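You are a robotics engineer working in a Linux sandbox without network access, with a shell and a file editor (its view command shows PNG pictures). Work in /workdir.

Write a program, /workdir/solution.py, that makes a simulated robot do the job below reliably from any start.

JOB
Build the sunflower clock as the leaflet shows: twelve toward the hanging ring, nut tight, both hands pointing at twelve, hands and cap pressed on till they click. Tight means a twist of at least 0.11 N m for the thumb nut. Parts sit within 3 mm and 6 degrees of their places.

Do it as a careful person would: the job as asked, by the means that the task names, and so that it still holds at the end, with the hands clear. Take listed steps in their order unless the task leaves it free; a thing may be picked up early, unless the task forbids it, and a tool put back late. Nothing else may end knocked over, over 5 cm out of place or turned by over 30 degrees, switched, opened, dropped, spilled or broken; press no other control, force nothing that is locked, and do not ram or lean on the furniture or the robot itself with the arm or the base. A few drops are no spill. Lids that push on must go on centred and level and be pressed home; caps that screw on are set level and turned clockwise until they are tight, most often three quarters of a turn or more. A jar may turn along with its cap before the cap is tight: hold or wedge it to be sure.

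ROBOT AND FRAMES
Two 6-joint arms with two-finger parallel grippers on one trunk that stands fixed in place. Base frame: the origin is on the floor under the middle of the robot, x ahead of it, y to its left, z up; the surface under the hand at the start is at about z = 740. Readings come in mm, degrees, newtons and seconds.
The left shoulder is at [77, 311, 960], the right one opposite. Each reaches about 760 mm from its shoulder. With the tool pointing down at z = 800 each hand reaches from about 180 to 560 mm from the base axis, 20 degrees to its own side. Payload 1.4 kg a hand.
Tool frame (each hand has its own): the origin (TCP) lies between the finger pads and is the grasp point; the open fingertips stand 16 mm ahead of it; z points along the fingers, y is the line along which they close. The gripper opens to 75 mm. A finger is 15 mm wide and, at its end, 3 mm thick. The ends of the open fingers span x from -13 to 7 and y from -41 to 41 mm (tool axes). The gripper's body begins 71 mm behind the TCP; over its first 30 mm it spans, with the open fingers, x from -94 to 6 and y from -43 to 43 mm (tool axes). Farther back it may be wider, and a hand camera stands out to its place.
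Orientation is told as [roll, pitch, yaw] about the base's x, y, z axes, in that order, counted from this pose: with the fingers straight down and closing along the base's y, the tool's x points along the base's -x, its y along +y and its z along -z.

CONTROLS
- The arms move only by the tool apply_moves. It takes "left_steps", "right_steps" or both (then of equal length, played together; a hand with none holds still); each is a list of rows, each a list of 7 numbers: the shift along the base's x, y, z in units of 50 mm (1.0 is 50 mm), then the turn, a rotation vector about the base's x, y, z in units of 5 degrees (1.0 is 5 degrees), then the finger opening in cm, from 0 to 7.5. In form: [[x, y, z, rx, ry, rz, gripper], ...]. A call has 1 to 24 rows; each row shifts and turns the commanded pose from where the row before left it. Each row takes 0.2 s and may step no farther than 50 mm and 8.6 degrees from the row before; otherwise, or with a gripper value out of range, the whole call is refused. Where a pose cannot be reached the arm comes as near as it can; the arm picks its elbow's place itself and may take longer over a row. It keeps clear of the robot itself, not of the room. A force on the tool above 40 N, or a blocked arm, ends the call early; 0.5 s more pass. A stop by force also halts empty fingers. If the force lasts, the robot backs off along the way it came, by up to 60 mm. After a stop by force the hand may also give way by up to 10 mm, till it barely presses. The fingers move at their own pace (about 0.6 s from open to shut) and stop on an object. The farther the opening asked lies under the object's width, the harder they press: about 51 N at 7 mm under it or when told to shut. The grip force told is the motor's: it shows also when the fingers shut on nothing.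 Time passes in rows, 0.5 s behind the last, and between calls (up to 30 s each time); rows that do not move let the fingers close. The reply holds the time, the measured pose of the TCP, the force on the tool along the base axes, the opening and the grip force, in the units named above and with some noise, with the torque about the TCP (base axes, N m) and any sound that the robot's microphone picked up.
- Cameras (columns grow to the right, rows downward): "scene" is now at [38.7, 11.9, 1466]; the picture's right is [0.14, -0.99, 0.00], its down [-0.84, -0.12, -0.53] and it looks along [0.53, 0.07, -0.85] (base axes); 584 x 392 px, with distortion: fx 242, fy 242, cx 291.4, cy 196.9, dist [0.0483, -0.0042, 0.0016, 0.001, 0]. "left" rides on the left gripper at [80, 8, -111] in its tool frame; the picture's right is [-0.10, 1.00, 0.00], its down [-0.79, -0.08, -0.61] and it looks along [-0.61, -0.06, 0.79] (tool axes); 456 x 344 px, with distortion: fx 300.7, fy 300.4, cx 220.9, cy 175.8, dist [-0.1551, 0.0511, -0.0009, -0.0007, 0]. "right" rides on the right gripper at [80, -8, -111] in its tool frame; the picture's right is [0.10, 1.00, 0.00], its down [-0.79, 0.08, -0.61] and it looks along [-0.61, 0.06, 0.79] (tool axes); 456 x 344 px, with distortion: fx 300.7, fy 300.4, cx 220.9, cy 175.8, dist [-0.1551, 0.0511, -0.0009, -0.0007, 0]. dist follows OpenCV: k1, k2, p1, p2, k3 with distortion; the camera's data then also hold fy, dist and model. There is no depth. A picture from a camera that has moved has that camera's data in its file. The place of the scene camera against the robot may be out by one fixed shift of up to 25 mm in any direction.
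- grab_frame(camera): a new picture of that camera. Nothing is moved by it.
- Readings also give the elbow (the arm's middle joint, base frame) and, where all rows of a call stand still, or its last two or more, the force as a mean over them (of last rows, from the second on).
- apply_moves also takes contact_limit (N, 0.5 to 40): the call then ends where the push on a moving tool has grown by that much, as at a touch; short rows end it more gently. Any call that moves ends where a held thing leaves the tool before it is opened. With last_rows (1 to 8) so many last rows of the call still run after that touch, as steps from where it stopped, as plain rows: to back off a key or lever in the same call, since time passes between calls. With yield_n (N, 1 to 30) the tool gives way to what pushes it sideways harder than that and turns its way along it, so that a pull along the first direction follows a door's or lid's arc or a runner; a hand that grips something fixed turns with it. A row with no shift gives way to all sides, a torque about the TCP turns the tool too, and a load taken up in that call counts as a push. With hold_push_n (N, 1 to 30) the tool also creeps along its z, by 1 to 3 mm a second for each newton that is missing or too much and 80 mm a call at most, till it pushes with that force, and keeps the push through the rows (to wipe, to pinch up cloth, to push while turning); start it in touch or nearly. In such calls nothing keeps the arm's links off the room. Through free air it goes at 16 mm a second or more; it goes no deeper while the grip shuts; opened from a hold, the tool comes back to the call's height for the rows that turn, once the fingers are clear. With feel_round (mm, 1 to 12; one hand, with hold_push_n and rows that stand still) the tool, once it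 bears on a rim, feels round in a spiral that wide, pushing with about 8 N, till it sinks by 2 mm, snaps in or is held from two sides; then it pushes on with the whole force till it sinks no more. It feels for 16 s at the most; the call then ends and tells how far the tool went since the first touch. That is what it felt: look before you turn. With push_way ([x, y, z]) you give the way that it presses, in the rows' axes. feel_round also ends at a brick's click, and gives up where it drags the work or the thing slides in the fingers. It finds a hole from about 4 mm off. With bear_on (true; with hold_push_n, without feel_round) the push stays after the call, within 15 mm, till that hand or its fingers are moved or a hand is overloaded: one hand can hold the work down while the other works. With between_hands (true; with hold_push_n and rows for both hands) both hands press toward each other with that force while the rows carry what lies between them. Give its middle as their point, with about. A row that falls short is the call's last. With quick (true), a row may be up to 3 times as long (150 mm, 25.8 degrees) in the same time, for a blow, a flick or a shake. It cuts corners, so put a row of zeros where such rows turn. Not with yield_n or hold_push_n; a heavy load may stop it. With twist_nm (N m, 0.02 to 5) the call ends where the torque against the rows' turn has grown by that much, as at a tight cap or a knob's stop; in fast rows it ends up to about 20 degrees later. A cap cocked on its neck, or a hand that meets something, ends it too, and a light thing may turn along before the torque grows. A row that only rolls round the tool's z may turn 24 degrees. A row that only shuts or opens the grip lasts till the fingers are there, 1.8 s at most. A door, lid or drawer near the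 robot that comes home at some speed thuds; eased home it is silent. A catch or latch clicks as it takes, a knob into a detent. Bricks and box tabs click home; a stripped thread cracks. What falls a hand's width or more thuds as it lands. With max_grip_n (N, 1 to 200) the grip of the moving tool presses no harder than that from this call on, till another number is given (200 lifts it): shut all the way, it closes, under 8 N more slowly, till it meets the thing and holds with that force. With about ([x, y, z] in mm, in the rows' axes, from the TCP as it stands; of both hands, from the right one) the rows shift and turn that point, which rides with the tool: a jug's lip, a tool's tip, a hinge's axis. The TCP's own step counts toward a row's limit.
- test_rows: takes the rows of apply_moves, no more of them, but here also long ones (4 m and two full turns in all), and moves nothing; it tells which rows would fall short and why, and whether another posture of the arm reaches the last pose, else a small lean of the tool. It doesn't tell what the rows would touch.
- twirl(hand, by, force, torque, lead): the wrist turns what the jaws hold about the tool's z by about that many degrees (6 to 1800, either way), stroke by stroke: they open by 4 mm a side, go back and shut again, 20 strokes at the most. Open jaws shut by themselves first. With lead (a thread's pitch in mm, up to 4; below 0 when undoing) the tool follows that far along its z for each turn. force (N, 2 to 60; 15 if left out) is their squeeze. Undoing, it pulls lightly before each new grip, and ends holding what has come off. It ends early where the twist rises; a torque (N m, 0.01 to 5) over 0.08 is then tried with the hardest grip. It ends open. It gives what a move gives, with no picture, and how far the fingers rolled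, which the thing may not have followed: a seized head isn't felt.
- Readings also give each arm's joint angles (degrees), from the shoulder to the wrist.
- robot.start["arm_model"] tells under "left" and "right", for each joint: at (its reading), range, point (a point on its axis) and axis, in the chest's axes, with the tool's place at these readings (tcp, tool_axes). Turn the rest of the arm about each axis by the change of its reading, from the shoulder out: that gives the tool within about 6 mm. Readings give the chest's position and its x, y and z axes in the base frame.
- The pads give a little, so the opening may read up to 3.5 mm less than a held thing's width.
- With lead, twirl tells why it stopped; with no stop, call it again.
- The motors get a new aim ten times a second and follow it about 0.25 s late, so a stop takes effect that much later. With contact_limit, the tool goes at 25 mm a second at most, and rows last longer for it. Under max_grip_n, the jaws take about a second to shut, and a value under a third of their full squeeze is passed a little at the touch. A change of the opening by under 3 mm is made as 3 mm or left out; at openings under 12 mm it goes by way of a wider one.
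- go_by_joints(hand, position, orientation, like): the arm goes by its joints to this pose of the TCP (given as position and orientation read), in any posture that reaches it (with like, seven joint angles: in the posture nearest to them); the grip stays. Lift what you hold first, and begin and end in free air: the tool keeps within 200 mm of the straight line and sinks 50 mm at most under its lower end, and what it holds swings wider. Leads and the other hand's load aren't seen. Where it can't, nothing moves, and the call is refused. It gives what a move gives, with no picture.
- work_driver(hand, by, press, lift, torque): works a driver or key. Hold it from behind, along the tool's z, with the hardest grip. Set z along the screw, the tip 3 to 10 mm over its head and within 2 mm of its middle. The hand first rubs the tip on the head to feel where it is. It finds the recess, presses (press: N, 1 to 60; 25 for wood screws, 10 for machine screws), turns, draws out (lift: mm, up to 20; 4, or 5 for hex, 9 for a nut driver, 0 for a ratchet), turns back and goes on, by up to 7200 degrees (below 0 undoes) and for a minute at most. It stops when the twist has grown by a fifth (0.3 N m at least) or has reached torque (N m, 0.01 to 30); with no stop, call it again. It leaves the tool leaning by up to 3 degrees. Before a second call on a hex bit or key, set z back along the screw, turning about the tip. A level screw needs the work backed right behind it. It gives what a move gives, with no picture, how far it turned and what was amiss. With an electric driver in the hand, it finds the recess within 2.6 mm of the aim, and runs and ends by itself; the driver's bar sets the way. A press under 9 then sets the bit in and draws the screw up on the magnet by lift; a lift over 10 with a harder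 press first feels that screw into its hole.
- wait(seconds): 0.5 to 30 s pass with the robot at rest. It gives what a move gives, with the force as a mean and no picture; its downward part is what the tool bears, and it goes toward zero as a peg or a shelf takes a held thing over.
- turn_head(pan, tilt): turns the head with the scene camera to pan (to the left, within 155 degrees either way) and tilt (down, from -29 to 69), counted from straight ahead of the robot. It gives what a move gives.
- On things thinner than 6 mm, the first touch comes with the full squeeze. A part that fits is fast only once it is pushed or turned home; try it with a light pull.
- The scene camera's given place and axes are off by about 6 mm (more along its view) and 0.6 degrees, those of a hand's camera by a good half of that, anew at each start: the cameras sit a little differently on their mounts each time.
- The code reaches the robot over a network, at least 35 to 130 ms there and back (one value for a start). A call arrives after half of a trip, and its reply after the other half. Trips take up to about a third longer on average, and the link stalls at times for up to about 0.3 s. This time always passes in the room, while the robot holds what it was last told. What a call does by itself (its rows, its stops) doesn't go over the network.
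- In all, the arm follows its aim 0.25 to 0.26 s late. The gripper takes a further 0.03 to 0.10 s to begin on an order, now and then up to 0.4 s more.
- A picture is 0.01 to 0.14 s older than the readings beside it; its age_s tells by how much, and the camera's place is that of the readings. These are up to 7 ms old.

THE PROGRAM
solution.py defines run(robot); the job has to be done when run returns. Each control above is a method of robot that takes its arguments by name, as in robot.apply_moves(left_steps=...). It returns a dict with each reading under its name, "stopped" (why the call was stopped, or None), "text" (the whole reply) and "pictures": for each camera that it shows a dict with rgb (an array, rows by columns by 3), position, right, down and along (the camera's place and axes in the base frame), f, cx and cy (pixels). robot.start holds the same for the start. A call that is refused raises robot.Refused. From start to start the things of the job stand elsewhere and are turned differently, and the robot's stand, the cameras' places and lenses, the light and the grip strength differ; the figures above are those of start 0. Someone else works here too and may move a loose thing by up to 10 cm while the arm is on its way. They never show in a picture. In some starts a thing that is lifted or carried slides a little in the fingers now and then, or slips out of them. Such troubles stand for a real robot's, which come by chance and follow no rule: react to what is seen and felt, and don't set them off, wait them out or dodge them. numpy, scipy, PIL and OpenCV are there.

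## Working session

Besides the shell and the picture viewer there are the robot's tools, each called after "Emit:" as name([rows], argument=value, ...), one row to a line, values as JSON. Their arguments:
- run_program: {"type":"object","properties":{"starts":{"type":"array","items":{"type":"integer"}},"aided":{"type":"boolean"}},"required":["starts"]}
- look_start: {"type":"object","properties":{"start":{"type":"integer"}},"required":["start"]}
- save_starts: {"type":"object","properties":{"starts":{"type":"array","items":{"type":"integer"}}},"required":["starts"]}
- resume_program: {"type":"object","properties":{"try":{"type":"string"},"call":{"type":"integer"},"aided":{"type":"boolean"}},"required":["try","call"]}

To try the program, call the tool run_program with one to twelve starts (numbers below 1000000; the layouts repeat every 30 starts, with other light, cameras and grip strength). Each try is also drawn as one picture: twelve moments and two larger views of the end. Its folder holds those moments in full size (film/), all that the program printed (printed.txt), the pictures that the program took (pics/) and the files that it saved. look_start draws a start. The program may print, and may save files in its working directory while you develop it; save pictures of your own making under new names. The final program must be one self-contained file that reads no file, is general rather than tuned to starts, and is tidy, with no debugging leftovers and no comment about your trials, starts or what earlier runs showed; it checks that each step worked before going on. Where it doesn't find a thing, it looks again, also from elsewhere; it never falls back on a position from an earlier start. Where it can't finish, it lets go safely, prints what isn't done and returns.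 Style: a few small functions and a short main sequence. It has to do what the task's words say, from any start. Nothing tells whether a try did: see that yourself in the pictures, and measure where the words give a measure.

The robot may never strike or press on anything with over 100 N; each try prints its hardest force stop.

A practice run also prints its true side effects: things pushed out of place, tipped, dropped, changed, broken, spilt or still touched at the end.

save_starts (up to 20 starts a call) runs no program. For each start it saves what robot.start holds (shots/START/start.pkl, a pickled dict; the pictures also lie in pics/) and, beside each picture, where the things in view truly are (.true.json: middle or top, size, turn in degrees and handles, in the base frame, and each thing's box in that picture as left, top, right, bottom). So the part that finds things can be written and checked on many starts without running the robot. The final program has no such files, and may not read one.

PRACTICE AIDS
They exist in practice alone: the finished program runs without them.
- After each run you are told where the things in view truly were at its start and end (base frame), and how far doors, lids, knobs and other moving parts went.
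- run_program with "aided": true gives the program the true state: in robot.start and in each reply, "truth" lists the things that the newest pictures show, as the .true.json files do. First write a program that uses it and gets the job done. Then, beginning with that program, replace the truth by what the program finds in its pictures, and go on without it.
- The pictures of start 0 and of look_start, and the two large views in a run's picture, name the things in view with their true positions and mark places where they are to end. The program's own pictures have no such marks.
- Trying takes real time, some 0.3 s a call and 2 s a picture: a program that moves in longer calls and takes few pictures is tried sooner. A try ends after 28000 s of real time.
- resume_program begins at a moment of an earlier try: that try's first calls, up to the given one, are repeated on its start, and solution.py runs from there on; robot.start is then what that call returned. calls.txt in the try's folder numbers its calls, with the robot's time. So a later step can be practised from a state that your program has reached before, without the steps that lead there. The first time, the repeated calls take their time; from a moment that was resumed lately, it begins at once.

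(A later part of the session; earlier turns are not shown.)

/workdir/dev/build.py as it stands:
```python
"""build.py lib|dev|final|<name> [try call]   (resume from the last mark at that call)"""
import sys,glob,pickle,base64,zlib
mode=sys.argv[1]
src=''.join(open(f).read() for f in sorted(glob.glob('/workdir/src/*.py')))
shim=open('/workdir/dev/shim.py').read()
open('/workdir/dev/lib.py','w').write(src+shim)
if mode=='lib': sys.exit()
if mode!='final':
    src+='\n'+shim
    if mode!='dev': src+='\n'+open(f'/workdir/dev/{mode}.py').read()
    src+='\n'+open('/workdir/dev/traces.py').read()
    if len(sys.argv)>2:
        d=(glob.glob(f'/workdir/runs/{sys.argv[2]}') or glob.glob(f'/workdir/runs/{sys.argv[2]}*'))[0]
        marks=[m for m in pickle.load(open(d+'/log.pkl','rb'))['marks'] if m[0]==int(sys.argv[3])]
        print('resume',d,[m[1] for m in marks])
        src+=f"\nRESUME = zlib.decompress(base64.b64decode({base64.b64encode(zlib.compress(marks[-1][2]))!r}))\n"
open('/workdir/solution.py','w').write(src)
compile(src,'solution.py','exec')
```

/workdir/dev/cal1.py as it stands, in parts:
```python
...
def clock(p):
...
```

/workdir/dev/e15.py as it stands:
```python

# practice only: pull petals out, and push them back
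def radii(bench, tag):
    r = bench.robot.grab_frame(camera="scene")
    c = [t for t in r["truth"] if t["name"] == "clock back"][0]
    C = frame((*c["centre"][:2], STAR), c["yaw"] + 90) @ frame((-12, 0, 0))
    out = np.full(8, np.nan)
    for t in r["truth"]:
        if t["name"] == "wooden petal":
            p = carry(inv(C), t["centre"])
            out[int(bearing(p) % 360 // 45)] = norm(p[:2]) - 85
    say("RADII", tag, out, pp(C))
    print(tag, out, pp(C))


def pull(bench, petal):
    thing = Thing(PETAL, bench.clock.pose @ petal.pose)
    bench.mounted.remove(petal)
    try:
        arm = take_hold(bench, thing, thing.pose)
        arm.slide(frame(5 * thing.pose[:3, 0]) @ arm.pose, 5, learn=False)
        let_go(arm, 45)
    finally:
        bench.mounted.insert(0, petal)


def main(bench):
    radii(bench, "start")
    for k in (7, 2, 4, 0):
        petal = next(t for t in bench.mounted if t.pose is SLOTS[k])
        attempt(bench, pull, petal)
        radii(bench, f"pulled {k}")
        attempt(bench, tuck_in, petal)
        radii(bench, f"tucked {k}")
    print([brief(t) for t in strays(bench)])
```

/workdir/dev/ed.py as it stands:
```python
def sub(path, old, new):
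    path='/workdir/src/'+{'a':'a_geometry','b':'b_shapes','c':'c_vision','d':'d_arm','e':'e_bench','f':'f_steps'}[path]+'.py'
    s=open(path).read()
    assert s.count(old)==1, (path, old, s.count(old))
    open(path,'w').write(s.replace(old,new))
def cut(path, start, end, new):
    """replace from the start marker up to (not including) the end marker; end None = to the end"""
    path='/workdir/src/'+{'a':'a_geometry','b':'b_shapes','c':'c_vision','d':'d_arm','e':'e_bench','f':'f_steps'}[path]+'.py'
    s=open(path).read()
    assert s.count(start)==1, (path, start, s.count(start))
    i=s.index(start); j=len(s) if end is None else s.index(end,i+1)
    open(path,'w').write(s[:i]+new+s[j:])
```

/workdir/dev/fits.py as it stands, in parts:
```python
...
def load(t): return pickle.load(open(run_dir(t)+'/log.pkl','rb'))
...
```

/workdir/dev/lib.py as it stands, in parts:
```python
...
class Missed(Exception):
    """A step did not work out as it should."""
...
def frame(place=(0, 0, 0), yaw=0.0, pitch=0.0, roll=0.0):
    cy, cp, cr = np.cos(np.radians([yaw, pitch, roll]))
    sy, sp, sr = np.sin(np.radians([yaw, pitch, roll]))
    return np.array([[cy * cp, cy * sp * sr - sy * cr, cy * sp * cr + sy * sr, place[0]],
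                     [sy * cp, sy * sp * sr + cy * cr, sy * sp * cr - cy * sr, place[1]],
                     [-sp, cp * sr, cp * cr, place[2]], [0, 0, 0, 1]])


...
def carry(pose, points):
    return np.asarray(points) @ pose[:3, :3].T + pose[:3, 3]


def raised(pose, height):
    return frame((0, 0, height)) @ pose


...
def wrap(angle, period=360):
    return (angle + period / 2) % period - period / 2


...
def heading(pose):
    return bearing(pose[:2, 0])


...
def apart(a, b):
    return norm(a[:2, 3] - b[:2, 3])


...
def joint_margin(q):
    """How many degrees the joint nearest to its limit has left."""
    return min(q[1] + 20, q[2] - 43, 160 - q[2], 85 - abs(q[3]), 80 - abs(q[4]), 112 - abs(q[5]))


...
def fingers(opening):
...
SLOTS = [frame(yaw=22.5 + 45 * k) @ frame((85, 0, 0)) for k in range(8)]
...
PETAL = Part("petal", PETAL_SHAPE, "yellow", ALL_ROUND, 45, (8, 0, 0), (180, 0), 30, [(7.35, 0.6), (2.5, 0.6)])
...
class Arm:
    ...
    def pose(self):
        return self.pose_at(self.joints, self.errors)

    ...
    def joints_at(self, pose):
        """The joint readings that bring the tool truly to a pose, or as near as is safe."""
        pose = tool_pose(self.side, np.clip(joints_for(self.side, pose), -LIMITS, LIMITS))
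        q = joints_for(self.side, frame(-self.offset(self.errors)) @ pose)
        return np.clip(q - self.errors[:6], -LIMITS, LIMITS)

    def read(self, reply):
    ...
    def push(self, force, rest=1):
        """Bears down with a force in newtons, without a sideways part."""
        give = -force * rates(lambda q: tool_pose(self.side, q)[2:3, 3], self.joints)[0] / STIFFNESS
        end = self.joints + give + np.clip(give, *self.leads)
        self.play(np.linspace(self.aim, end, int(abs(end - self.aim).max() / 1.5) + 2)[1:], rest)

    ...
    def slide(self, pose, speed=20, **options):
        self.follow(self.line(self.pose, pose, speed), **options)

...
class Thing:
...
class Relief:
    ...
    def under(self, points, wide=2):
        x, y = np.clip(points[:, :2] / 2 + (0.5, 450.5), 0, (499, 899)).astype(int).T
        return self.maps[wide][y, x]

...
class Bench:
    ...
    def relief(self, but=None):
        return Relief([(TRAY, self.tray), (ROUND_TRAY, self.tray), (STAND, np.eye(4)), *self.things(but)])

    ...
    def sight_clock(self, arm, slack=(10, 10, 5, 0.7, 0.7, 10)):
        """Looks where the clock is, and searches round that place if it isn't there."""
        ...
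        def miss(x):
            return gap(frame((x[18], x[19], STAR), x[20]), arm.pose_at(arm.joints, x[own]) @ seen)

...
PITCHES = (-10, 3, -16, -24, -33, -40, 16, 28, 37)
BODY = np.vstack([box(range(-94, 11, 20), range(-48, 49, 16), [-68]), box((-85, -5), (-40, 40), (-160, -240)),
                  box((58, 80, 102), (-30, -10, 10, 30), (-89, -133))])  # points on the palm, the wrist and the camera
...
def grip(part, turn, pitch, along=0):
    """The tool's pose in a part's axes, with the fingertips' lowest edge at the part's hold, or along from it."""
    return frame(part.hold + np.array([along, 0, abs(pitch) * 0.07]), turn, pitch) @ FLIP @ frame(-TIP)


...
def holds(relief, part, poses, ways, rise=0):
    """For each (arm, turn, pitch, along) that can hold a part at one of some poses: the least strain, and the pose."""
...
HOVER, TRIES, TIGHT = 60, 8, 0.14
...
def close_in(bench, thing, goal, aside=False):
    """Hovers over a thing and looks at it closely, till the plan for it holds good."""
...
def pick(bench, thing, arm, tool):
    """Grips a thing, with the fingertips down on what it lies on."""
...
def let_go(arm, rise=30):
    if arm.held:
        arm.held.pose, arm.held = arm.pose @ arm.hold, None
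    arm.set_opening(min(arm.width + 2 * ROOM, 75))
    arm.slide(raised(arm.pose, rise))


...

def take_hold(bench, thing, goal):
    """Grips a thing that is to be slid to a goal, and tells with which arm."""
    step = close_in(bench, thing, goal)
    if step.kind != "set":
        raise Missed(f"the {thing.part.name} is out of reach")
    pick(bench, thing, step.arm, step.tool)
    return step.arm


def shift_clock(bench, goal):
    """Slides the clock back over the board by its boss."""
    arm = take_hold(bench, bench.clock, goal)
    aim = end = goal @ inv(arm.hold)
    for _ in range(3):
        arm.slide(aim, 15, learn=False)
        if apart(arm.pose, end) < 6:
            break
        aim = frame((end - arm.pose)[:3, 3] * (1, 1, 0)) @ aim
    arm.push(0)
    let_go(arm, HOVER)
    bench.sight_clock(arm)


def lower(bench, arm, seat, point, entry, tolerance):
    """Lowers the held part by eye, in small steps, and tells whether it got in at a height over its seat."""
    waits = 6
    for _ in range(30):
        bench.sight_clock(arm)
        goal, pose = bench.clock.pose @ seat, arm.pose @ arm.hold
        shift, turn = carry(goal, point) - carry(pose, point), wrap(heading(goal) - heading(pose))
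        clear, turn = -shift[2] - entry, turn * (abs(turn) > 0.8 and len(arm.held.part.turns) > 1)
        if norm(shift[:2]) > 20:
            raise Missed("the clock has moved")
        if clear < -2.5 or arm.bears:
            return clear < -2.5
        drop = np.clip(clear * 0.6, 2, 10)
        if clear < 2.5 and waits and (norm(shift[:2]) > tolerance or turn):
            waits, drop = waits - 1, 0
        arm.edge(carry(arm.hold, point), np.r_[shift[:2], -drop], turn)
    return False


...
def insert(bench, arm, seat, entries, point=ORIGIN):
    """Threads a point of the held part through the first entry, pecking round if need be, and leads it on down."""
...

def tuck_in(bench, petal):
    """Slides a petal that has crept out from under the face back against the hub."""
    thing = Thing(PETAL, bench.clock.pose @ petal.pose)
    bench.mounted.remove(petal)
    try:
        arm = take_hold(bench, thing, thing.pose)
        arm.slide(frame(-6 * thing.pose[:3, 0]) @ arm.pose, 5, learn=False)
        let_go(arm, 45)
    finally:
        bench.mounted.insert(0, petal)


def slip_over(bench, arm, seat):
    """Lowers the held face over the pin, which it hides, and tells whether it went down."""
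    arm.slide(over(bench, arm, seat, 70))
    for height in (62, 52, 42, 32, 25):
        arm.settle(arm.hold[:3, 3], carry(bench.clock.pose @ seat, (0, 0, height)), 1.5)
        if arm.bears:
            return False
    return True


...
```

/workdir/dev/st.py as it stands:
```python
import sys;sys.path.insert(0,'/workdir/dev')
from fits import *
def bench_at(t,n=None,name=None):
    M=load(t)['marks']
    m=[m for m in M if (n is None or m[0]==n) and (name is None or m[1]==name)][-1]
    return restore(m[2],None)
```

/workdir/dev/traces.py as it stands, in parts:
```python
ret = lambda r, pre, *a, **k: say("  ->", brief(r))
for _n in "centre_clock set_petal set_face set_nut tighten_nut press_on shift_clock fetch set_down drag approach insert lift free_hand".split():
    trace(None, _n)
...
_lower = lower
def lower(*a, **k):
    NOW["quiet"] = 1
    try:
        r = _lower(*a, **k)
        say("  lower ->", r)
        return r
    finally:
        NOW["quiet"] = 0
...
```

Emit:
resume_program(try="039_start107", call=1107, aided=true)

```text
start 107: the program ran to its end; ended at 1457 s after 29 calls; force stops 0; side effects: none; picture: runs/042_start107/film.png
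truly, at the start (base frame, mm): clock back middle [567.0, 105.0, 794.0], turned -90.0 degrees; wooden petal middle [405.0, 499.0, 754.0], turned -148.0 degrees; wooden petal middle [311.0, 318.0, 745.0], turned 33.0 degrees; wooden petal middle [585.0, 329.0, 754.0], turned 90.0 degrees; wooden petal middle [660.0, 329.0, 754.0], turned 90.0 degrees; wooden petal middle [418.0, -144.0, 754.0], turned 83.0 degrees; wooden petal middle [510.0, -119.0, 754.0], turned -90.0 degrees; wooden petal middle [558.0, 524.0, 754.0], turned 11.0 degrees; wooden petal middle [707.0, 488.0, 754.0], turned -57.0 degrees; seed face middle [625.0, -166.0, 758.0], turned 91.0 degrees; thumb nut middle [482.0, 370.0, 753.0], turned 143.0 degrees; hour hand middle [461.0, -230.0, 753.0], turned -90.0 degrees; minute hand middle [581.0, -255.0, 753.0], turned -90.0 degrees; end cap middle [223.0, 348.0, 746.0], turned -71.0 degrees; coffee bean beaker middle [340.0, -650.0, 920.0], turned 90.0 degrees; sponge middle [485.0, -555.0, 896.0]
truly, at the end (base frame, mm): clock back middle [461.0, 48.0, 794.0], turned -88.0 degrees; wooden petal middle [527.0, 83.0, 778.0], turned 24.0 degrees; wooden petal middle [529.0, 18.0, 778.0], turned -21.0 degrees; wooden petal middle [479.0, 127.0, 778.0], turned 69.0 degrees; wooden petal middle [370.0, 78.0, 778.0], turned 160.0 degrees; wooden petal middle [419.0, -32.0, 778.0], turned -111.0 degrees; wooden petal middle [483.0, -29.0, 778.0], turned -66.0 degrees; wooden petal middle [414.0, 126.0, 778.0], turned 114.0 degrees; wooden petal middle [372.0, 13.0, 778.0], turned -156.0 degrees; seed face middle [449.0, 48.0, 792.0], turned -88.0 degrees; thumb nut middle [449.0, 48.0, 805.0], turned 52.0 degrees; minute hand middle [474.0,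 49.0, 828.0], turned -88.0 degrees; end cap middle [449.0, 48.0, 839.0], turned -13.0 degrees; sunflower clock parts board middle [555.0, 105.0, 744.0], turned -90.0 degrees; coffee bean beaker middle [340.0, -650.0, 920.0], turned 90.0 degrees; sponge middle [485.0, -555.0, 896.0]
start [ 0.7 -0.1  0.9 -0.3 -0.6  0.1 -1.2  0.3] [449.   47.6 773.    2. ]
Missed: the place for the petal is out of reach.
Missed: the place for the petal is out of reach.
Missed: the place for the petal is out of reach.
Missed: the place for the petal is out of reach.
Missed: the place for the petal is out of reach.
Missed: the place for the petal is out of reach.
Missed: the place for the petal is out of reach.
Missed: the place for the petal is out of reach.
Traceback (most recent call last):
  File "solution.py", line 1889, in run
    main(restore(RESUME, robot) if RESUME else Bench(robot))
    ~~~~^^^^^^^^^^^^^^^^^^^^^^^^^^^^^^^^^^^^^^^^^^^^^^^^^^^^
  File "solution.py", line 1830, in main
    attempt(bench, pull, petal)
    ~~~~~~~^^^^^^^^^^^^^^^^^^^^
  File "solution.py", line 1393, in attempt
    raise Missed(f"gave up after {TRIES} tries")
<run_path>.Missed: gave up after 8 tries

calls 1136 sim 1456.5 real 25 cpu 2
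```

```bash
cd /workdir/dev; python3 build.py lib; cat > t1.py <<'EOF'
from st import *
b=bench_at('039_start107',1107)
for k in range(8):
    petal=next(t for t in b.mounted if t.pose is SLOTS[k])
    rel=b.relief(but=petal);P=b.clock.pose@petal.pose
    ways=[(a,t,p,al) for al in (0,12,22) for t in (180,0) for p in PITCHES for a in b.arms]
    H=holds(rel,PETAL,[P],ways)
    print(k,[(w[0].side[0],*w[1:],round(c[0],1)) for w,c in sorted(H.items(),key=lambda x:x[1][0])[:5]])
    if k in (7,0):
        for a in b.arms:
          for t,p in ((180,-10),(0,-10),(0,-24),(0,-33),(180,16),(180,28)):
            tool=P@grip(PETAL,t,p);tips,body=carry(tool,fingers(59).marks[::5,:3]),carry(tool,BODY)
            print('    ',a.side,t,p,'margin',round(joint_margin(a.joints_at(tool)),1),'sunk',round((rel.under(tips)-tips[:,2]).max(),1),'body',round((rel.under(body,12)-body[:,2]).max(),1))
EOF
python3 t1.py
```

```text
0 [('l', 0, -16, 0, np.float64(1.4))]
     left 180 -10 margin -4.0 sunk 0.0 body -29.1
     left 0 -10 margin -0.8 sunk 0.2 body -15.7
     left 0 -24 margin 22.7 sunk 0.1 body 5.1
     left 0 -33 margin 34.2 sunk 0.0 body 11.1
     left 180 16 margin -4.0 sunk 0.2 body 10.1
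     left 180 28 margin -4.0 sunk 5.6 body 30.6
     right 180 -10 margin -4.0 sunk 0.0 body -29.1
     right 0 -10 margin -1.4 sunk 0.2 body -15.7
     right 0 -24 margin -1.4 sunk 0.1 body 5.1
     right 0 -33 margin -0.3 sunk 0.0 body 11.1
     right 180 16 margin -4.0 sunk 0.2 body 10.1
     right 180 28 margin -4.0 sunk 5.6 body 30.6
1 [('l', 0, -10, 22, np.float64(0.6)), ('l', 0, -10, 12, np.float64(0.7)), ('l', 180, -10, 0, np.float64(0.7)), ('l', 180, -10, 12, np.float64(0.7)), ('l', 0, -10, 0, np.float64(0.7))]
2 [('l', 180, -10, 22, np.float64(0.3)), ('l', 180, -10, 12, np.float64(0.3)), ('l', 180, -10, 0, np.float64(0.3)), ('l', 180, -16, 0, np.float64(0.7)), ('l', 180, -16, 12, np.float64(0.7))]
3 [('l', 180, -10, 0, np.float64(0.2)), ('l', 180, -10, 12, np.float64(0.2)), ('l', 180, -10, 22, np.float64(0.2)), ('l', 180, -16, 0, np.float64(0.6)), ('l', 180, -16, 12, np.float64(0.7))]
4 [('r', 180, -10, 22, np.float64(0.3)), ('r', 180, -10, 12, np.float64(0.3)), ('r', 180, -10, 0, np.float64(0.3)), ('l', 180, -10, 22, np.float64(0.5)), ('l', 180, -10, 12, np.float64(0.5))]
5 [('r', 180, -10, 22, np.float64(0.3)), ('r', 180, -10, 12, np.float64(0.3)), ('r', 180, -10, 0, np.float64(0.4)), ('r', 180, -16, 22, np.float64(0.7)), ('r', 180, -16, 12, np.float64(0.7))]
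6 [('r', 180, -10, 22, np.float64(1.1)), ('r', 0, -10, 22, np.float64(1.2)), ('r', 180, -10, 12, np.float64(1.2)), ('r', 0, -10, 12, np.float64(1.2)), ('r', 180, -10, 0, np.float64(1.3))]
7 []
     left 180 -10 margin -4.0 sunk 0.0 body -29.1
     left 0 -10 margin -0.6 sunk 0.2 body -19.6
     left 0 -24 margin 15.4 sunk 0.2 body 5.1
     left 0 -33 margin 34.6 sunk 0.1 body 11.1
     left 180 16 margin -4.0 sunk 0.2 body 10.1
     left 180 28 margin -4.0 sunk 5.6 body 30.6
     right 180 -10 margin -4.0 sunk 0.0 body -29.1
     right 0 -10 margin -1.4 sunk 0.2 body -19.6
     right 0 -24 margin -1.4 sunk 0.2 body 5.1
     right 0 -33 margin -1.4 sunk 0.1 body 11.1
     right 180 16 margin -4.0 sunk 0.2 body 10.1
     right 180 28 margin -4.0 sunk 5.6 body 30.6
```

```bash
cd /workdir/dev; cat > t1.py <<'EOF'
from st import *
for t in ('039_start107','039_start118','039_start91','039_start119'):
  for name in ('tighten_nut','strays'):
    b=bench_at(t,None,name)
    for k in (7,0):
        petal=next(t for t in b.mounted if t.pose is SLOTS[k])
        rel=b.relief(but=petal);P=b.clock.pose@petal.pose;o=[]
        for a in b.arms:
          for p in (-13,-16,-19,-22):
            tool=P@grip(PETAL,0,p);body=carry(tool,BODY)
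            o.append(f"{a.side[0]}{p}: {joint_margin(a.joints_at(tool)):.0f}/{joint_margin(a.joints_at(raised(tool,12))):.0f} b{(rel.under(body,12)-body[:,2]).max():.0f}")
        print(t[-3:],name[:5],k,' '.join(o))
EOF
python3 t1.py
```

```text
107 tight 7 l-13: -1/-1 b-20 l-16: -1/-1 b-15 l-19: 2/0 b-16 l-22: 12/10 b-12 r-13: -1/-1 b-20 r-16: -1/-1 b-15 r-19: -1/-1 b-16 r-22: -1/-1 b-12
107 tight 0 l-13: 5/4 b-20 l-16: 11/10 b-15 l-19: 16/15 b-9 l-22: 21/20 b-12 r-13: -1/-1 b-20 r-16: -1/-1 b-15 r-19: -1/-1 b-9 r-22: -1/-1 b-12
107 stray 7 l-13: -1/-1 b-15 l-16: -1/-1 b-10 l-19: -0/-1 b-4 l-22: 10/9 b1 r-13: -1/-1 b-15 r-16: -1/-1 b-10 r-19: -1/-1 b-4 r-22: -1/-1 b1
107 stray 0 l-13: 3/1 b-15 l-16: 9/8 b-10 l-19: 15/14 b-4 l-22: 20/19 b1 r-13: -1/-1 b-15 r-16: -1/-1 b-10 r-19: -1/-1 b-4 r-22: -1/-1 b1
118 tight 7 l-13: -2/-2 b-20 l-16: 2/1 b-15 l-19: 12/11 b-9 l-22: 19/18 b-12 r-13: -1/-1 b-20 r-16: -1/-1 b-15 r-19: -1/-1 b-9 r-22: -1/-1 b-12
118 tight 0 l-13: 15/14 b-20 l-16: 20/19 b-15 l-19: 24/23 b-16 l-22: 28/27 b-12 r-13: -1/-1 b-20 r-16: -1/-1 b-15 r-19: -1/-1 b-16 r-22: -1/-1 b-12
118 stray 7 l-13: -2/-2 b-15 l-16: 2/1 b-10 l-19: 12/11 b-4 l-22: 19/18 b1 r-13: -1/-1 b-15 r-16: -1/-1 b-10 r-19: -1/-1 b-4 r-22: -1/-1 b1
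118 stray 0 l-13: 15/14 b-15 l-16: 20/19 b-10 l-19: 24/23 b-4 l-22: 28/27 b1 r-13: -1/-1 b-15 r-16: -1/-1 b-10 r-19: -1/-1 b-4 r-22: -1/-1 b1
t91 tight 7 l-13: 8/8 b-20 l-16: 8/8 b-14 l-19: 10/9 b-9 l-22: 18/17 b-12 r-13: 1/1 b-20 r-16: 1/1 b-14 r-19: 1/1 b-9 r-22: 1/1 b-12
t91 tight 0 l-13: 13/12 b-20 l-16: 18/17 b-15 l-19: 23/21 b-9 l-22: 27/26 b-12 r-13: 1/1 b-20 r-16: 1/1 b-15 r-19: 1/1 b-9 r-22: 1/1 b-12
t91 stray 7 l-13: 8/8 b-15 l-16: 8/8 b-10 l-19: 11/10 b-4 l-22: 19/18 b1 r-13: 1/1 b-15 r-16: 1/1 b-10 r-19: 1/1 b-4 r-22: 1/1 b1
t91 stray 0 l-13: 12/10 b-15 l-16: 17/16 b-10 l-19: 22/21 b-4 l-22: 27/26 b1 r-13: 1/1 b-15 r-16: 1/1 b-10 r-19: 1/1 b-4 r-22: 1/1 b1
119 tight 7 l-13: 22/22 b-20 l-16: 20/20 b-15 l-19: 19/19 b-9 l-22: 18/18 b-12 r-13: 6/6 b-20 r-16: 6/6 b-15 r-19: 6/6 b-9 r-22: 7/6 b-12
119 tight 0 l-13: -4/-4 b-20 l-16: -4/-4 b-15 l-19: -4/-4 b-9 l-22: -4/-4 b-12 r-13: 6/6 b-20 r-16: 6/6 b-15 r-19: 6/6 b-9 r-22: 6/6 b-12
119 stray 7 l-13: 22/22 b-15 l-16: 21/21 b-10 l-19: 19/19 b-4 l-22: 18/18 b1 r-13: 7/7 b-15 r-16: 7/7 b-10 r-19: 7/7 b-4 r-22: 7/7 b1
119 stray 0 l-13: -4/-4 b-15 l-16: -4/-4 b-9 l-19: -4/-4 b-4 l-22: -4/-4 b1 r-13: 6/6 b-15 r-16: 7/7 b-9 r-19: 7/7 b-4 r-22: 7/7 b1
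```

```bash
cd /workdir/dev; sed -i 's/for k in (7, 2, 4, 0):/for k in (2, 4, 0):/' e15.py; python3 build.py e15 039_start107 1107
```

```text
resume /workdir/runs/039_start107 ['strays']
```

Emit:
resume_program(try="039_start107", call=1107, aided=true)

```text
start 107: the program ran to its end; ended at 1558 s after 105 calls; force stops 0; side effects: none; picture: runs/043_start107/film.png
truly, at the start (base frame, mm): clock back middle [567.0, 105.0, 794.0], turned -90.0 degrees; wooden petal middle [405.0, 499.0, 754.0], turned -148.0 degrees; wooden petal middle [311.0, 318.0, 745.0], turned 33.0 degrees; wooden petal middle [585.0, 329.0, 754.0], turned 90.0 degrees; wooden petal middle [660.0, 329.0, 754.0], turned 90.0 degrees; wooden petal middle [418.0, -144.0, 754.0], turned 83.0 degrees; wooden petal middle [510.0, -119.0, 754.0], turned -90.0 degrees; wooden petal middle [558.0, 524.0, 754.0], turned 11.0 degrees; wooden petal middle [707.0, 488.0, 754.0], turned -57.0 degrees; seed face middle [625.0, -166.0, 758.0], turned 91.0 degrees; thumb nut middle [482.0, 370.0, 753.0], turned 143.0 degrees; hour hand middle [461.0, -230.0, 753.0], turned -90.0 degrees; minute hand middle [581.0, -255.0, 753.0], turned -90.0 degrees; end cap middle [223.0, 348.0, 746.0], turned -71.0 degrees; coffee bean beaker middle [340.0, -650.0, 920.0], turned 90.0 degrees; sponge middle [485.0, -555.0, 896.0]
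truly, at the end (base frame, mm): clock back middle [463.0, 49.0, 794.0], turned -91.0 degrees; wooden petal middle [531.0, 80.0, 778.0], turned 21.0 degrees; wooden petal middle [529.0, 15.0, 778.0], turned -23.0 degrees; wooden petal middle [484.0, 127.0, 778.0], turned 67.0 degrees; wooden petal middle [373.0, 82.0, 778.0], turned 157.0 degrees; wooden petal middle [418.0, -30.0, 778.0], turned -113.0 degrees; wooden petal middle [481.0, -30.0, 778.0], turned -69.0 degrees; wooden petal middle [420.0, 129.0, 778.0], turned 111.0 degrees; wooden petal middle [372.0, 18.0, 778.0], turned -159.0 degrees; seed face middle [450.0, 49.0, 792.0], turned -90.0 degrees; thumb nut middle [451.0, 49.0, 805.0], turned 49.0 degrees; hour hand middle [466.0, 49.0, 817.0], turned -91.0 degrees; minute hand middle [476.0, 48.0, 828.0], turned -91.0 degrees; end cap middle [451.0, 49.0, 839.0], turned -15.0 degrees; coffee bean beaker middle [340.0, -650.0, 920.0], turned 90.0 degrees; sponge middle [485.0, -555.0, 896.0]
start [ 0.7 -0.1  0.9 -0.3 -0.6  0.1 -1.2  0.3] [449.   47.6 773.    2. ]
pulled 2 [ 0.2 -0.3  0.3 -0.4  0.4  0.6 -0.5 -0.2] [450.   48.8 773.    1. ]
tucked 2 [ 1.1  0.1  0.8 -0.1  0.   0.6 -0.5  0.2] [450.   48.8 773.    1. ]
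pulled 4 [ 0.6 -0.1  0.6  0.2 -0.3  0.2 -0.7  0.2] [450.  49. 773.   0.]
tucked 4 [ 0.6 -0.1  1.2  0.2 -0.7  0.2 -0.7  0.2] [450.  49. 773.   0.]
pulled 0 [ 0.2 -0.7  1.2  0.6  0.2  0.6 -0.1 -0.3] [451.  49. 773.   0.]
tucked 0 [ 0.7 -0.5  0.6 -0.4 -0.1  0.8 -0.3  0.2] [451.   49.2 773.   -1. ]
[]
calls 1212 sim 1558.2 real 216 cpu 9
```

```bash
cd /workdir/runs; grep -v "edge\|errors" 043_start107/say.txt | cut -c1-210 | head -40; python3 - <<'EOF'
import pickle,numpy as np
np.set_printoptions(precision=1,suppress=True)
L=pickle.load(open('043_start107/log.pkl','rb'))['log']
for n,name,kw,r,a in L[:45]:
    if name=='apply_moves' and 'left_steps' in kw and r['left_width']<50: print(n,np.array(kw['left_steps'])[:,:3].sum(0)*50,r['left_position'],r['left_wrist_force'],r['left_width'])
EOF
```

```text
[1108 1423s] RADII start [ 0.7 -0.1  0.9 -0.3 -0.6  0.1 -1.2  0.3] [449.   47.6 773.    2. ]
[1111 1427s]   located petal[412.9 128.7 772.  114.3] tilt 0.95 true [414.0, 126.0, 778.0] 114.0 tilt 0
[1111 1427s]   -> set L tool[409.4 136.5 789.  -65.6] lean 9 to[413.7 125.7 772.8 114.3]
[1113 1430s]   sight petal[413.2 129.3 771.6 114.6] 0.89
[1119 1437s]   picked at [ 7.5 -1.4  0.1] w 43.5 F [-4.3  1.6  7.8]
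[1123 1442s] RADII pulled 2 [ 0.2 -0.3  0.3 -0.4  0.4  0.6 -0.5 -0.2] [450.   48.8 773.    1. ]
[1126 1445s]   located petal[413.9 127.9 771.9 113.1] tilt 1.48 true [416.0, 127.0, 778.0] 113.0 tilt 0
[1126 1445s]   -> set L tool[410.7 135.6 788.9 -66.9] lean 9 to[413.7 125.7 772.8 114.3]
[1128 1448s]   sight petal[413.7 128.8 771.9 113.1] 0.9
[1135 1456s]   picked at [ 8.3 -1.   0.1] w 43.5 F [-7.5  3.8  8. ]
[1139 1461s] RADII tucked 2 [ 1.1  0.1  0.8 -0.1  0.   0.6 -0.5  0.2] [450.   48.8 773.    1. ]
[1144 1471s]   located petal[ 371.7   15.8  772.9 -156.5] tilt 0.47 true [372.0, 15.0, 778.0] -157.0 tilt 0
[1144 1471s]   -> set R tool[363.7  12.4 789.7  23.6] lean 10 to[ 371.3   13.2  772.8 -155.7]
[1146 1474s]   sight petal[ 372.8   15.   772.5 -156.8] 1.0
[1152 1481s]   picked at [ 4.7 -2.9  0.7] w 43.4 F [-3.9 -4.7  7.2]
[1156 1486s] RADII pulled 4 [ 0.6 -0.1  0.6  0.2 -0.3  0.2 -0.7  0.2] [450.  49. 773.   0.]
[1159 1488s]   located petal[ 372.3   16.8  772.7 -157.6] tilt 0.11 true [372.0, 16.0, 778.0] -158.0 tilt 0
[1159 1488s]   -> set R tool[364.1  13.4 789.5  22.4] lean 10 to[ 371.3   13.2  772.8 -155.7]
[1161 1491s]   sight petal[ 370.9   17.8  772.2 -157.5] 1.0
[1170 1501s]   picked at [ 7.5 -0.3  0.4] w 43.5 F [-5.9 -6.5  6.7]
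[1174 1506s] RADII tucked 4 [ 0.6 -0.1  1.2  0.2 -0.7  0.2 -0.7  0.2] [450.  49. 773.   0.]
[1179 1517s]   located petal[529.7  80.5 774.4  23. ] tilt 0.78 true [529.0, 82.0, 778.0] 23.0 tilt 0
[1179 1517s]   -> set L tool[534.8  82.4 791.4  22.7] lean 16 to[526.2  83.2 772.7  24.3]
[1181 1520s]   sight petal[529.2  82.4 773.1  22.7] 0.97
[1190 1530s]   picked at [11.  -2.3  0.8] w 43.5 F [-10.8   4.9   4.1]
[1194 1536s] RADII pulled 0 [ 0.2 -0.7  1.2  0.6  0.2  0.6 -0.1 -0.3] [451.  49. 773.   0.]
[1197 1539s]   located petal[530.7  78.2 774.5  21.7] tilt 0.07 true [530.0, 81.0, 778.0] 22.0 tilt 0
[1197 1539s]   -> set L tool[535.8  80.2 791.5  21.8] lean 16 to[526.2  83.2 772.7  24.3]
[1199 1542s]   sight petal[530.9  80.9 772.9  21.8] 1.0
[1205 1548s]   picked at [ 9.4 -1.4  0.9] w 43.5 F [-11.3   5.9   3.2]
[1209 1554s] RADII tucked 0 [ 0.7 -0.5  0.6 -0.4 -0.1  0.8 -0.3  0.2] [451.   49.2 773.   -1. ]
[1209 1554s] strays 
[1212 1558s]   clock [448.5  48.1 773.1  -0.7] d [-0.3 -0.1  0.4  0.1  0.3 -2.5] tilt 0.39 share 0.68 true [463.0, 49.0, 794.0] -91.0 tilt 0
[1212 1558s]   seated True petal [ 0.8 -0.4  0.1  0.1  0.1 -0.5] share 0.97 TRUE [ 0.7 -0.7  0. ] yaw -0 tilt 0
[1212 1558s]   seated True petal [-1.   0.5 -0.7 -1.2  0.1 -0.6] share 0.95 TRUE [-0.1  0.1  0. ] yaw -0 tilt 0
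[1212 1558s]   seated True petal [ 0.8 -1.2 -0.5  0.7  0.2 -0.8] share 0.99 TRUE [ 0.6 -0.4  0. ] yaw -0 tilt 0
[1212 1558s]   seated True petal [ 1.  -0.  -0.2 -0.8  0.7 -0.3] share 1.0 TRUE [-0.3 -1.1  0. ] yaw -0 tilt 0
[1212 1558s]   seated True petal [ 0.1  0.8 -0.  -0.   0.3  1.2] share 0.96 TRUE [0.8 1.3 0. ] yaw 0 tilt 0
[1212 1558s]   seated True petal [ 0.7  0.2  0.1  0.1 -0.3  0.4] share 0.85 TRUE [ 0.2 -0.3  0. ] yaw 0 tilt 0
[1212 1558s]   seated True petal [-0.2  0.6 -0.2 -0.1  0.3 -0.4] share 0.97 TRUE [-0.5  0.8  0. ] yaw 0 tilt 0
1119 [0. 0. 0.] [412.2, 136.0, 788.8] [-4.3, 1.6, 7.8] 43.5
1120 [ 5.2  4.8 25.9] [412.7, 137.2, 790.2] [6.3, -4.2, -1.7] 43.5
1135 [0. 0. 0.] [412.6, 136.1, 789.2] [-7.5, 3.8, 8.0] 43.5
1136 [ 3.1 -8.2 12. ] [411.9, 134.7, 789.9] [-7.4, 4.3, 1.9] 43.5
```

```bash
cd /workdir/dev; python3 - <<'EOF'
from ed import *
cut('f','def take_hold','def lower','''def shift(bench, thing, goal):
    """Slides a thing to a goal without lifting it."""
    arm, tool, _, kind = close_in(bench, thing, goal)
    if kind != "set":
        raise Missed(f"the {thing.part.name} is out of reach")
    pick(bench, thing, arm, tool)
    aim = end = goal @ inv(arm.hold)
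    for _ in range(3):
        arm.slide(aim, 15, learn=False)
        if apart(arm.pose, end) < 6:
            break
        aim = frame((end - arm.pose)[:3, 3] * (1, 1, 0)) @ aim
    arm.push(0)
    let_go(arm, HOVER)
    bench.sight_clock(arm)


''')
sub('f','shift_clock(bench, goal)','shift(bench, bench.clock, goal)')
sub('f','''        shift, turn = carry(goal, point) - carry(pose, point), wrap(heading(goal) - heading(pose))
        clear, turn = -shift[2] - entry, turn * (abs(turn) > 0.8 and len(arm.held.part.turns) > 1)
        if norm(shift[:2]) > 20:''','''        miss, turn = carry(goal, point) - carry(pose, point), wrap(heading(goal) - heading(pose))
        clear, turn = -miss[2] - entry, turn * (abs(turn) > 0.8 and len(arm.held.part.turns) > 1)
        if norm(miss[:2]) > 20:''')
sub('f','''(norm(shift[:2]) > tolerance or turn)''','''(norm(miss[:2]) > tolerance or turn)''')
sub('f','''np.r_[shift[:2], -drop], turn)''','''np.r_[miss[:2], -drop], turn)''')
cut('f','def tuck_in','def slip_over','''def tuck_in(bench, petal):
    """Slides a petal that has crept out from under the face back against the hub."""
    slot = bench.clock.pose @ petal.pose
    bench.mounted.remove(petal)
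    try:
        shift(bench, Thing(PETAL, slot), slot @ frame((-10, 0, 0)))
    finally:
        bench.mounted.insert(0, petal)


''')
s=open('e15.py').read()
i=s.index('def pull');j=s.index('def main')
s=s[:i]+'''def pull(bench, petal):
    slot = bench.clock.pose @ petal.pose
    bench.mounted.remove(petal)
    try:
        shift(bench, Thing(PETAL, slot), slot @ frame((10, 0, 0)))
    finally:
        bench.mounted.insert(0, petal)


'''+s[j:].replace('(2, 4, 0)','(2, 4, 6, 1)')
open('e15.py','w').write(s)
EOF
sed -i 's/shift_clock fetch/shift fetch/' traces.py; python3 build.py e15 039_start107 1107
```

```text
resume /workdir/runs/039_start107 ['strays']
```

Emit:
resume_program(try="039_start107", call=1107, aided=true)

```text
start 107: the program ran to its end; ended at 1630 s after 164 calls; force stops 0; side effects: none; picture: runs/044_start107/film.png
truly, at the start (base frame, mm): clock back middle [567.0, 105.0, 794.0], turned -90.0 degrees; wooden petal middle [405.0, 499.0, 754.0], turned -148.0 degrees; wooden petal middle [311.0, 318.0, 745.0], turned 33.0 degrees; wooden petal middle [585.0, 329.0, 754.0], turned 90.0 degrees; wooden petal middle [660.0, 329.0, 754.0], turned 90.0 degrees; wooden petal middle [418.0, -144.0, 754.0], turned 83.0 degrees; wooden petal middle [510.0, -119.0, 754.0], turned -90.0 degrees; wooden petal middle [558.0, 524.0, 754.0], turned 11.0 degrees; wooden petal middle [707.0, 488.0, 754.0], turned -57.0 degrees; seed face middle [625.0, -166.0, 758.0], turned 91.0 degrees; thumb nut middle [482.0, 370.0, 753.0], turned 143.0 degrees; hour hand middle [461.0, -230.0, 753.0], turned -90.0 degrees; minute hand middle [581.0, -255.0, 753.0], turned -90.0 degrees; end cap middle [223.0, 348.0, 746.0], turned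 -71.0 degrees; coffee bean beaker middle [340.0, -650.0, 920.0], turned 90.0 degrees; sponge middle [485.0, -555.0, 896.0]
truly, at the end (base frame, mm): clock back middle [459.0, 44.0, 794.0], turned -85.0 degrees; wooden petal middle [523.0, 82.0, 778.0], turned 27.0 degrees; wooden petal middle [528.0, 18.0, 778.0], turned -17.0 degrees; wooden petal middle [472.0, 124.0, 778.0], turned 72.0 degrees; wooden petal middle [366.0, 69.0, 778.0], turned 163.0 degrees; wooden petal middle [421.0, -38.0, 778.0], turned -107.0 degrees; wooden petal middle [485.0, -32.0, 778.0], turned -63.0 degrees; wooden petal middle [408.0, 120.0, 778.0], turned 116.0 degrees; wooden petal middle [371.0, 5.0, 778.0], turned -153.0 degrees; seed face middle [447.0, 43.0, 792.0], turned -85.0 degrees; thumb nut middle [447.0, 43.0, 805.0], turned 55.0 degrees; hour hand middle [462.0, 45.0, 817.0], turned -85.0 degrees; minute hand middle [472.0, 45.0, 828.0], turned -85.0 degrees; end cap middle [447.0, 43.0, 839.0], turned -10.0 degrees; coffee bean beaker middle [340.0, -650.0, 920.0], turned 90.0 degrees; sponge middle [485.0, -555.0, 896.0]
start [ 0.7 -0.1  0.9 -0.3 -0.6  0.1 -1.2  0.3] [449.   47.6 773.    2. ]
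pulled 2 [ 1.5 -0.3  1.2 -0.4 -0.5  0.2 -1.   0.4] [449.   49.8 773.    1. ]
tucked 2 [ 1.1 -0.5  0.9  0.2 -0.2 -0.3 -0.8 -0.1] [451.   48.6 773.    2. ]
pulled 4 [-0.3 -0.8  0.9  0.2  0.7  1.  -0.3 -0.7] [445.   45.6 773.    2. ]
tucked 4 [ 0.3 -0.9  0.1 -0.3  0.2  1.1 -0.1 -0.1] [446.   47.4 773.    3. ]
pulled 6 [ 0.4 -0.2  1.4  0.1 -0.   0.  -1.4 -0.9] [448.  45. 773.   5.]
tucked 6 [ 1.2 -0.1  0.7  0.   0.1  0.2 -1.2  0.1] [447.   45.2 773.    4. ]
pulled 1 [ 0.8 -0.7  0.3 -0.6 -0.4  0.5 -0.8 -0.5] [448.   45.2 773.    4. ]
tucked 1 [ 0.4 -0.2  1.4  0.1 -0.   0.  -1.  -0.3] [447.  43. 773.   5.]
[]
calls 1271 sim 1630.1 real 366 cpu 16
```

```bash
cd /workdir/dev; grep "\] tighten_nut\|\] set_nut" ../runs/039_start107/say.txt; sed -i 's/(2, 4, 6, 1)/(2, 7, 4, 0)/' e15.py; n=$(grep "\] tighten_nut" ../runs/039_start107/say.txt | head -1 | sed 's/\[\([0-9]*\) .*/\1/'); python3 build.py e15 039_start107 $n; echo $n
```

```text
[691 854s] set_nut 
[750 905s] tighten_nut  L
resume /workdir/runs/039_start107 ['tighten_nut']
750
```

Emit:
resume_program(try="039_start107", call=750, aided=true)

```text
start 107: the program ran to its end; ended at 984 s after 70 calls; force stops 0; side effects: none; picture: runs/045_start107/film.png
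truly, at the start (base frame, mm): clock back middle [567.0, 105.0, 794.0], turned -90.0 degrees; wooden petal middle [405.0, 499.0, 754.0], turned -148.0 degrees; wooden petal middle [311.0, 318.0, 745.0], turned 33.0 degrees; wooden petal middle [585.0, 329.0, 754.0], turned 90.0 degrees; wooden petal middle [660.0, 329.0, 754.0], turned 90.0 degrees; wooden petal middle [418.0, -144.0, 754.0], turned 83.0 degrees; wooden petal middle [510.0, -119.0, 754.0], turned -90.0 degrees; wooden petal middle [558.0, 524.0, 754.0], turned 11.0 degrees; wooden petal middle [707.0, 488.0, 754.0], turned -57.0 degrees; seed face middle [625.0, -166.0, 758.0], turned 91.0 degrees; thumb nut middle [482.0, 370.0, 753.0], turned 143.0 degrees; hour hand middle [461.0, -230.0, 753.0], turned -90.0 degrees; minute hand middle [581.0, -255.0, 753.0], turned -90.0 degrees; end cap middle [223.0, 348.0, 746.0], turned -71.0 degrees; coffee bean beaker middle [340.0, -650.0, 920.0], turned 90.0 degrees; sponge middle [485.0, -555.0, 896.0]
truly, at the end (base frame, mm): clock back middle [459.0, 49.0, 794.0], turned -89.0 degrees; wooden petal middle [526.0, 83.0, 778.0], turned 23.0 degrees; wooden petal middle [526.0, 18.0, 778.0], turned -21.0 degrees; wooden petal middle [479.0, 128.0, 778.0], turned 68.0 degrees; wooden petal middle [368.0, 80.0, 778.0], turned 159.0 degrees; wooden petal middle [416.0, -30.0, 778.0], turned -111.0 degrees; wooden petal middle [480.0, -29.0, 778.0], turned -67.0 degrees; wooden petal middle [415.0, 126.0, 778.0], turned 113.0 degrees; wooden petal middle [369.0, 15.0, 778.0], turned -157.0 degrees; seed face middle [448.0, 49.0, 792.0], turned -89.0 degrees; thumb nut middle [447.0, 49.0, 814.0], turned 102.0 degrees; hour hand middle [460.0, -230.0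, 753.0], turned -90.0 degrees; minute hand middle [581.0, -255.0, 753.0], turned -90.0 degrees; end cap middle [223.0, 348.0, 746.0], turned -71.0 degrees; sunflower clock parts board middle [555.0, 105.0, 744.0], turned -90.0 degrees; coffee bean beaker middle [340.0, -650.0, 920.0], turned 90.0 degrees
start [ 0.2 -0.1  0.9  0.2  0.7  0.1 -0.3  0.6] [447.   48.6 773.    2. ]
pulled 2 [ 0.2 -0.3  0.3 -0.4  0.4  0.2 -0.1  0.7] [447.   48.8 773.    1. ]
tucked 2 [ 1.1  0.4 -1.4 -0.1  0.  -0.3 -0.5 -0.2] [447.   48.8 773.    1. ]
Missed: the place for the petal is out of reach.
Missed: the place for the petal is out of reach.
Missed: the place for the petal is out of reach.
Missed: the place for the petal is out of reach.
Missed: the place for the petal is out of reach.
Missed: the place for the petal is out of reach.
Missed: the place for the petal is out of reach.
Missed: the place for the petal is out of reach.
Traceback (most recent call last):
  File "solution.py", line 1879, in run
    main(restore(RESUME, robot) if RESUME else Bench(robot))
    ~~~~^^^^^^^^^^^^^^^^^^^^^^^^^^^^^^^^^^^^^^^^^^^^^^^^^^^^
  File "solution.py", line 1820, in main
    attempt(bench, pull, petal)
    ~~~~~~~^^^^^^^^^^^^^^^^^^^^
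  File "solution.py", line 1387, in attempt
    raise Missed(f"gave up after {TRIES} tries")
<run_path>.Missed: gave up after 8 tries

calls 820 sim 984.2 real 82 cpu 4
```

```bash
cd /workdir/runs; grep -v "edge\|errors" 045_start107/say.txt | cut -c1-190 | head -24; python3 - <<'EOF'
import pickle,numpy as np
np.set_printoptions(precision=1,suppress=True)
for t in ('045','044'):
  L=pickle.load(open(t+'_start107/log.pkl','rb'))['log']
  for n,name,kw,r,a in L[:42]:
    if name=='apply_moves' and 'left_steps' in kw and r['left_width']<50: print(n,np.array(kw['left_steps'])[:,:3].sum(0)*50,r['left_position'],r['left_wrist_force'],r['left_width'])
EOF
```

```text
[751 905s] RADII start [ 0.2 -0.1  0.9  0.2  0.7  0.1 -0.3  0.6] [447.   48.6 773.    2. ]
[751 905s] shift  petal[410.8 126.1 773.  114.5] [406.6 135.2 773.  114.5]
[754 909s]   located petal[411.1 128.7 771.6 114.4] tilt 0.28 true [412.0, 127.0, 778.0] 114.0 tilt 0
[754 909s]   -> set L tool[407.5 136.7 788.4 -65.5] lean 10 to[406.6 135.2 773.  114.5]
[756 912s]   sight petal[410.7 128.1 771.7 114.5] 0.86
[764 921s]   picked at [ 8.9 -1.7  0.7] w 43.6 F [-3.5  1.4  7.7]
[767 925s]    push 0 False z 0.87 lag [ 0.1 -0.1  0.   0.4  0.2 -0.2] F [-1.   0.1 -1.3]
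[770 928s]   clock [446.7  50.4 773.8   1.8] d [ 0.8  1.7  0.9  0.1  0.1 -0.2] tilt 0.23 share 0.65 true [459.0, 49.0, 794.0] -89.0 tilt 0
[771 928s] RADII pulled 2 [ 0.2 -0.3  0.3 -0.4  0.4  0.2 -0.1  0.7] [447.   48.8 773.    1. ]
[771 928s] shift  petal[411.8 127.9 774.2 114.3] [415.9 118.8 774.1 114.3]
[774 931s]   located petal[411.4 129.2 772.  113.1] tilt 1.64 true [413.0, 127.0, 778.0] 113.0 tilt 0
[774 931s]   -> set L tool[408.2 136.9 789.1 -66.9] lean 8 to[415.9 118.8 774.1 114.3]
[776 934s]   sight petal[411.3 128.5 771.9 112.9] 0.83
[784 943s]   picked at [ 5.4 -2.   0.3] w 43.4 F [-5.3  2.4  7.9]
[788 948s]    push 0 False z 1.14 lag [-0.1  0.1 -0.  -0.2 -0.2  0.1] F [ 0.2 -0.4  0.1]
[791 952s]   clock [445.6  49.4 773.9   0.7] d [-1.2 -0.9  0.   0.  -0.  -1.1] tilt 0.21 share 0.66 true [459.0, 49.0, 794.0] -89.0 tilt 0
[792 952s] RADII tucked 2 [ 1.1  0.4 -1.4 -0.1  0.  -0.3 -0.5 -0.2] [447.   48.8 773.    1. ]
[792 952s] shift  petal[524.5  17.8 773.6 -21.8] [533.7  14.1 773.6 -21.8]
[792 952s]   MISSED in close_in the place for the petal is out of reach
[792 952s] free_hand  L
[794 955s] free_hand  R
[796 957s] shift  petal[524.5  17.8 773.6 -21.8] [533.7  14.1 773.6 -21.8]
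[796 957s]   MISSED in close_in the place for the petal is out of reach
[796 957s] free_hand  L
764 [0. 0. 0.] [409.2, 136.5, 789.2] [-3.5, 1.4, 7.7] 43.6
765 [ 1.4  8.7 25.3] [409.8, 138.6, 791.3] [5.7, -5.1, -2.1] 43.6
766 [-12.1   8.6  -0.2] [408.1, 139.4, 791.5] [7.0, -6.6, -3.3] 43.6
767 [  9.9 -15.2  -6.6] [408.8, 137.7, 791.1] [-1.0, 0.1, -1.3] 43.6
784 [0. 0. 0.] [411.9, 134.0, 789.2] [-5.3, 2.4, 7.9] 43.4
785 [ 13.2 -15.6  15.4] [411.9, 130.4, 790.5] [-5.7, 5.0, 1.0] 43.4
786 [ 4.1 -5.9 -0.1] [411.7, 130.2, 790.8] [-8.0, 6.4, 2.8] 43.4
787 [ 4.2 -5.8 -0.1] [412.1, 129.8, 791.0] [-8.3, 8.0, 3.7] 43.5
788 [-17.2  23.5   3.8] [412.1, 131.4, 791.5] [0.2, -0.4, 0.1] 43.4
1122 [0. 0. 0.] [413.4, 135.5, 789.1] [-4.6, 0.0, 8.2] 43.5
1123 [ 7.5  7.4 27.3] [414.0, 136.8, 790.4] [3.1, -3.5, -2.1] 43.5
1124 [-13.    9.8  -0.3] [411.8, 138.6, 790.9] [6.1, -6.2, -3.0] 43.5
1125 [  4.7 -15.3  -8.4] [412.3, 137.2, 790.3] [1.9, -1.1, -0.7] 43.5
1140 [0. 0. 0.] [412.5, 136.4, 789.5] [-5.4, 2.6, 6.7] 43.5
1141 [ 11.7 -14.1  15. ] [412.2, 133.5, 790.6] [-7.9, 4.8, 1.5] 43.5
1142 [ 4.9 -5.3 -0.1] [413.0, 132.3, 791.8] [-9.1, 6.2, 2.5] 43.5
1143 [-13.4  16.4   4.6] [413.0, 133.4, 792.0] [-0.7, 0.5, 0.7] 43.5
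```

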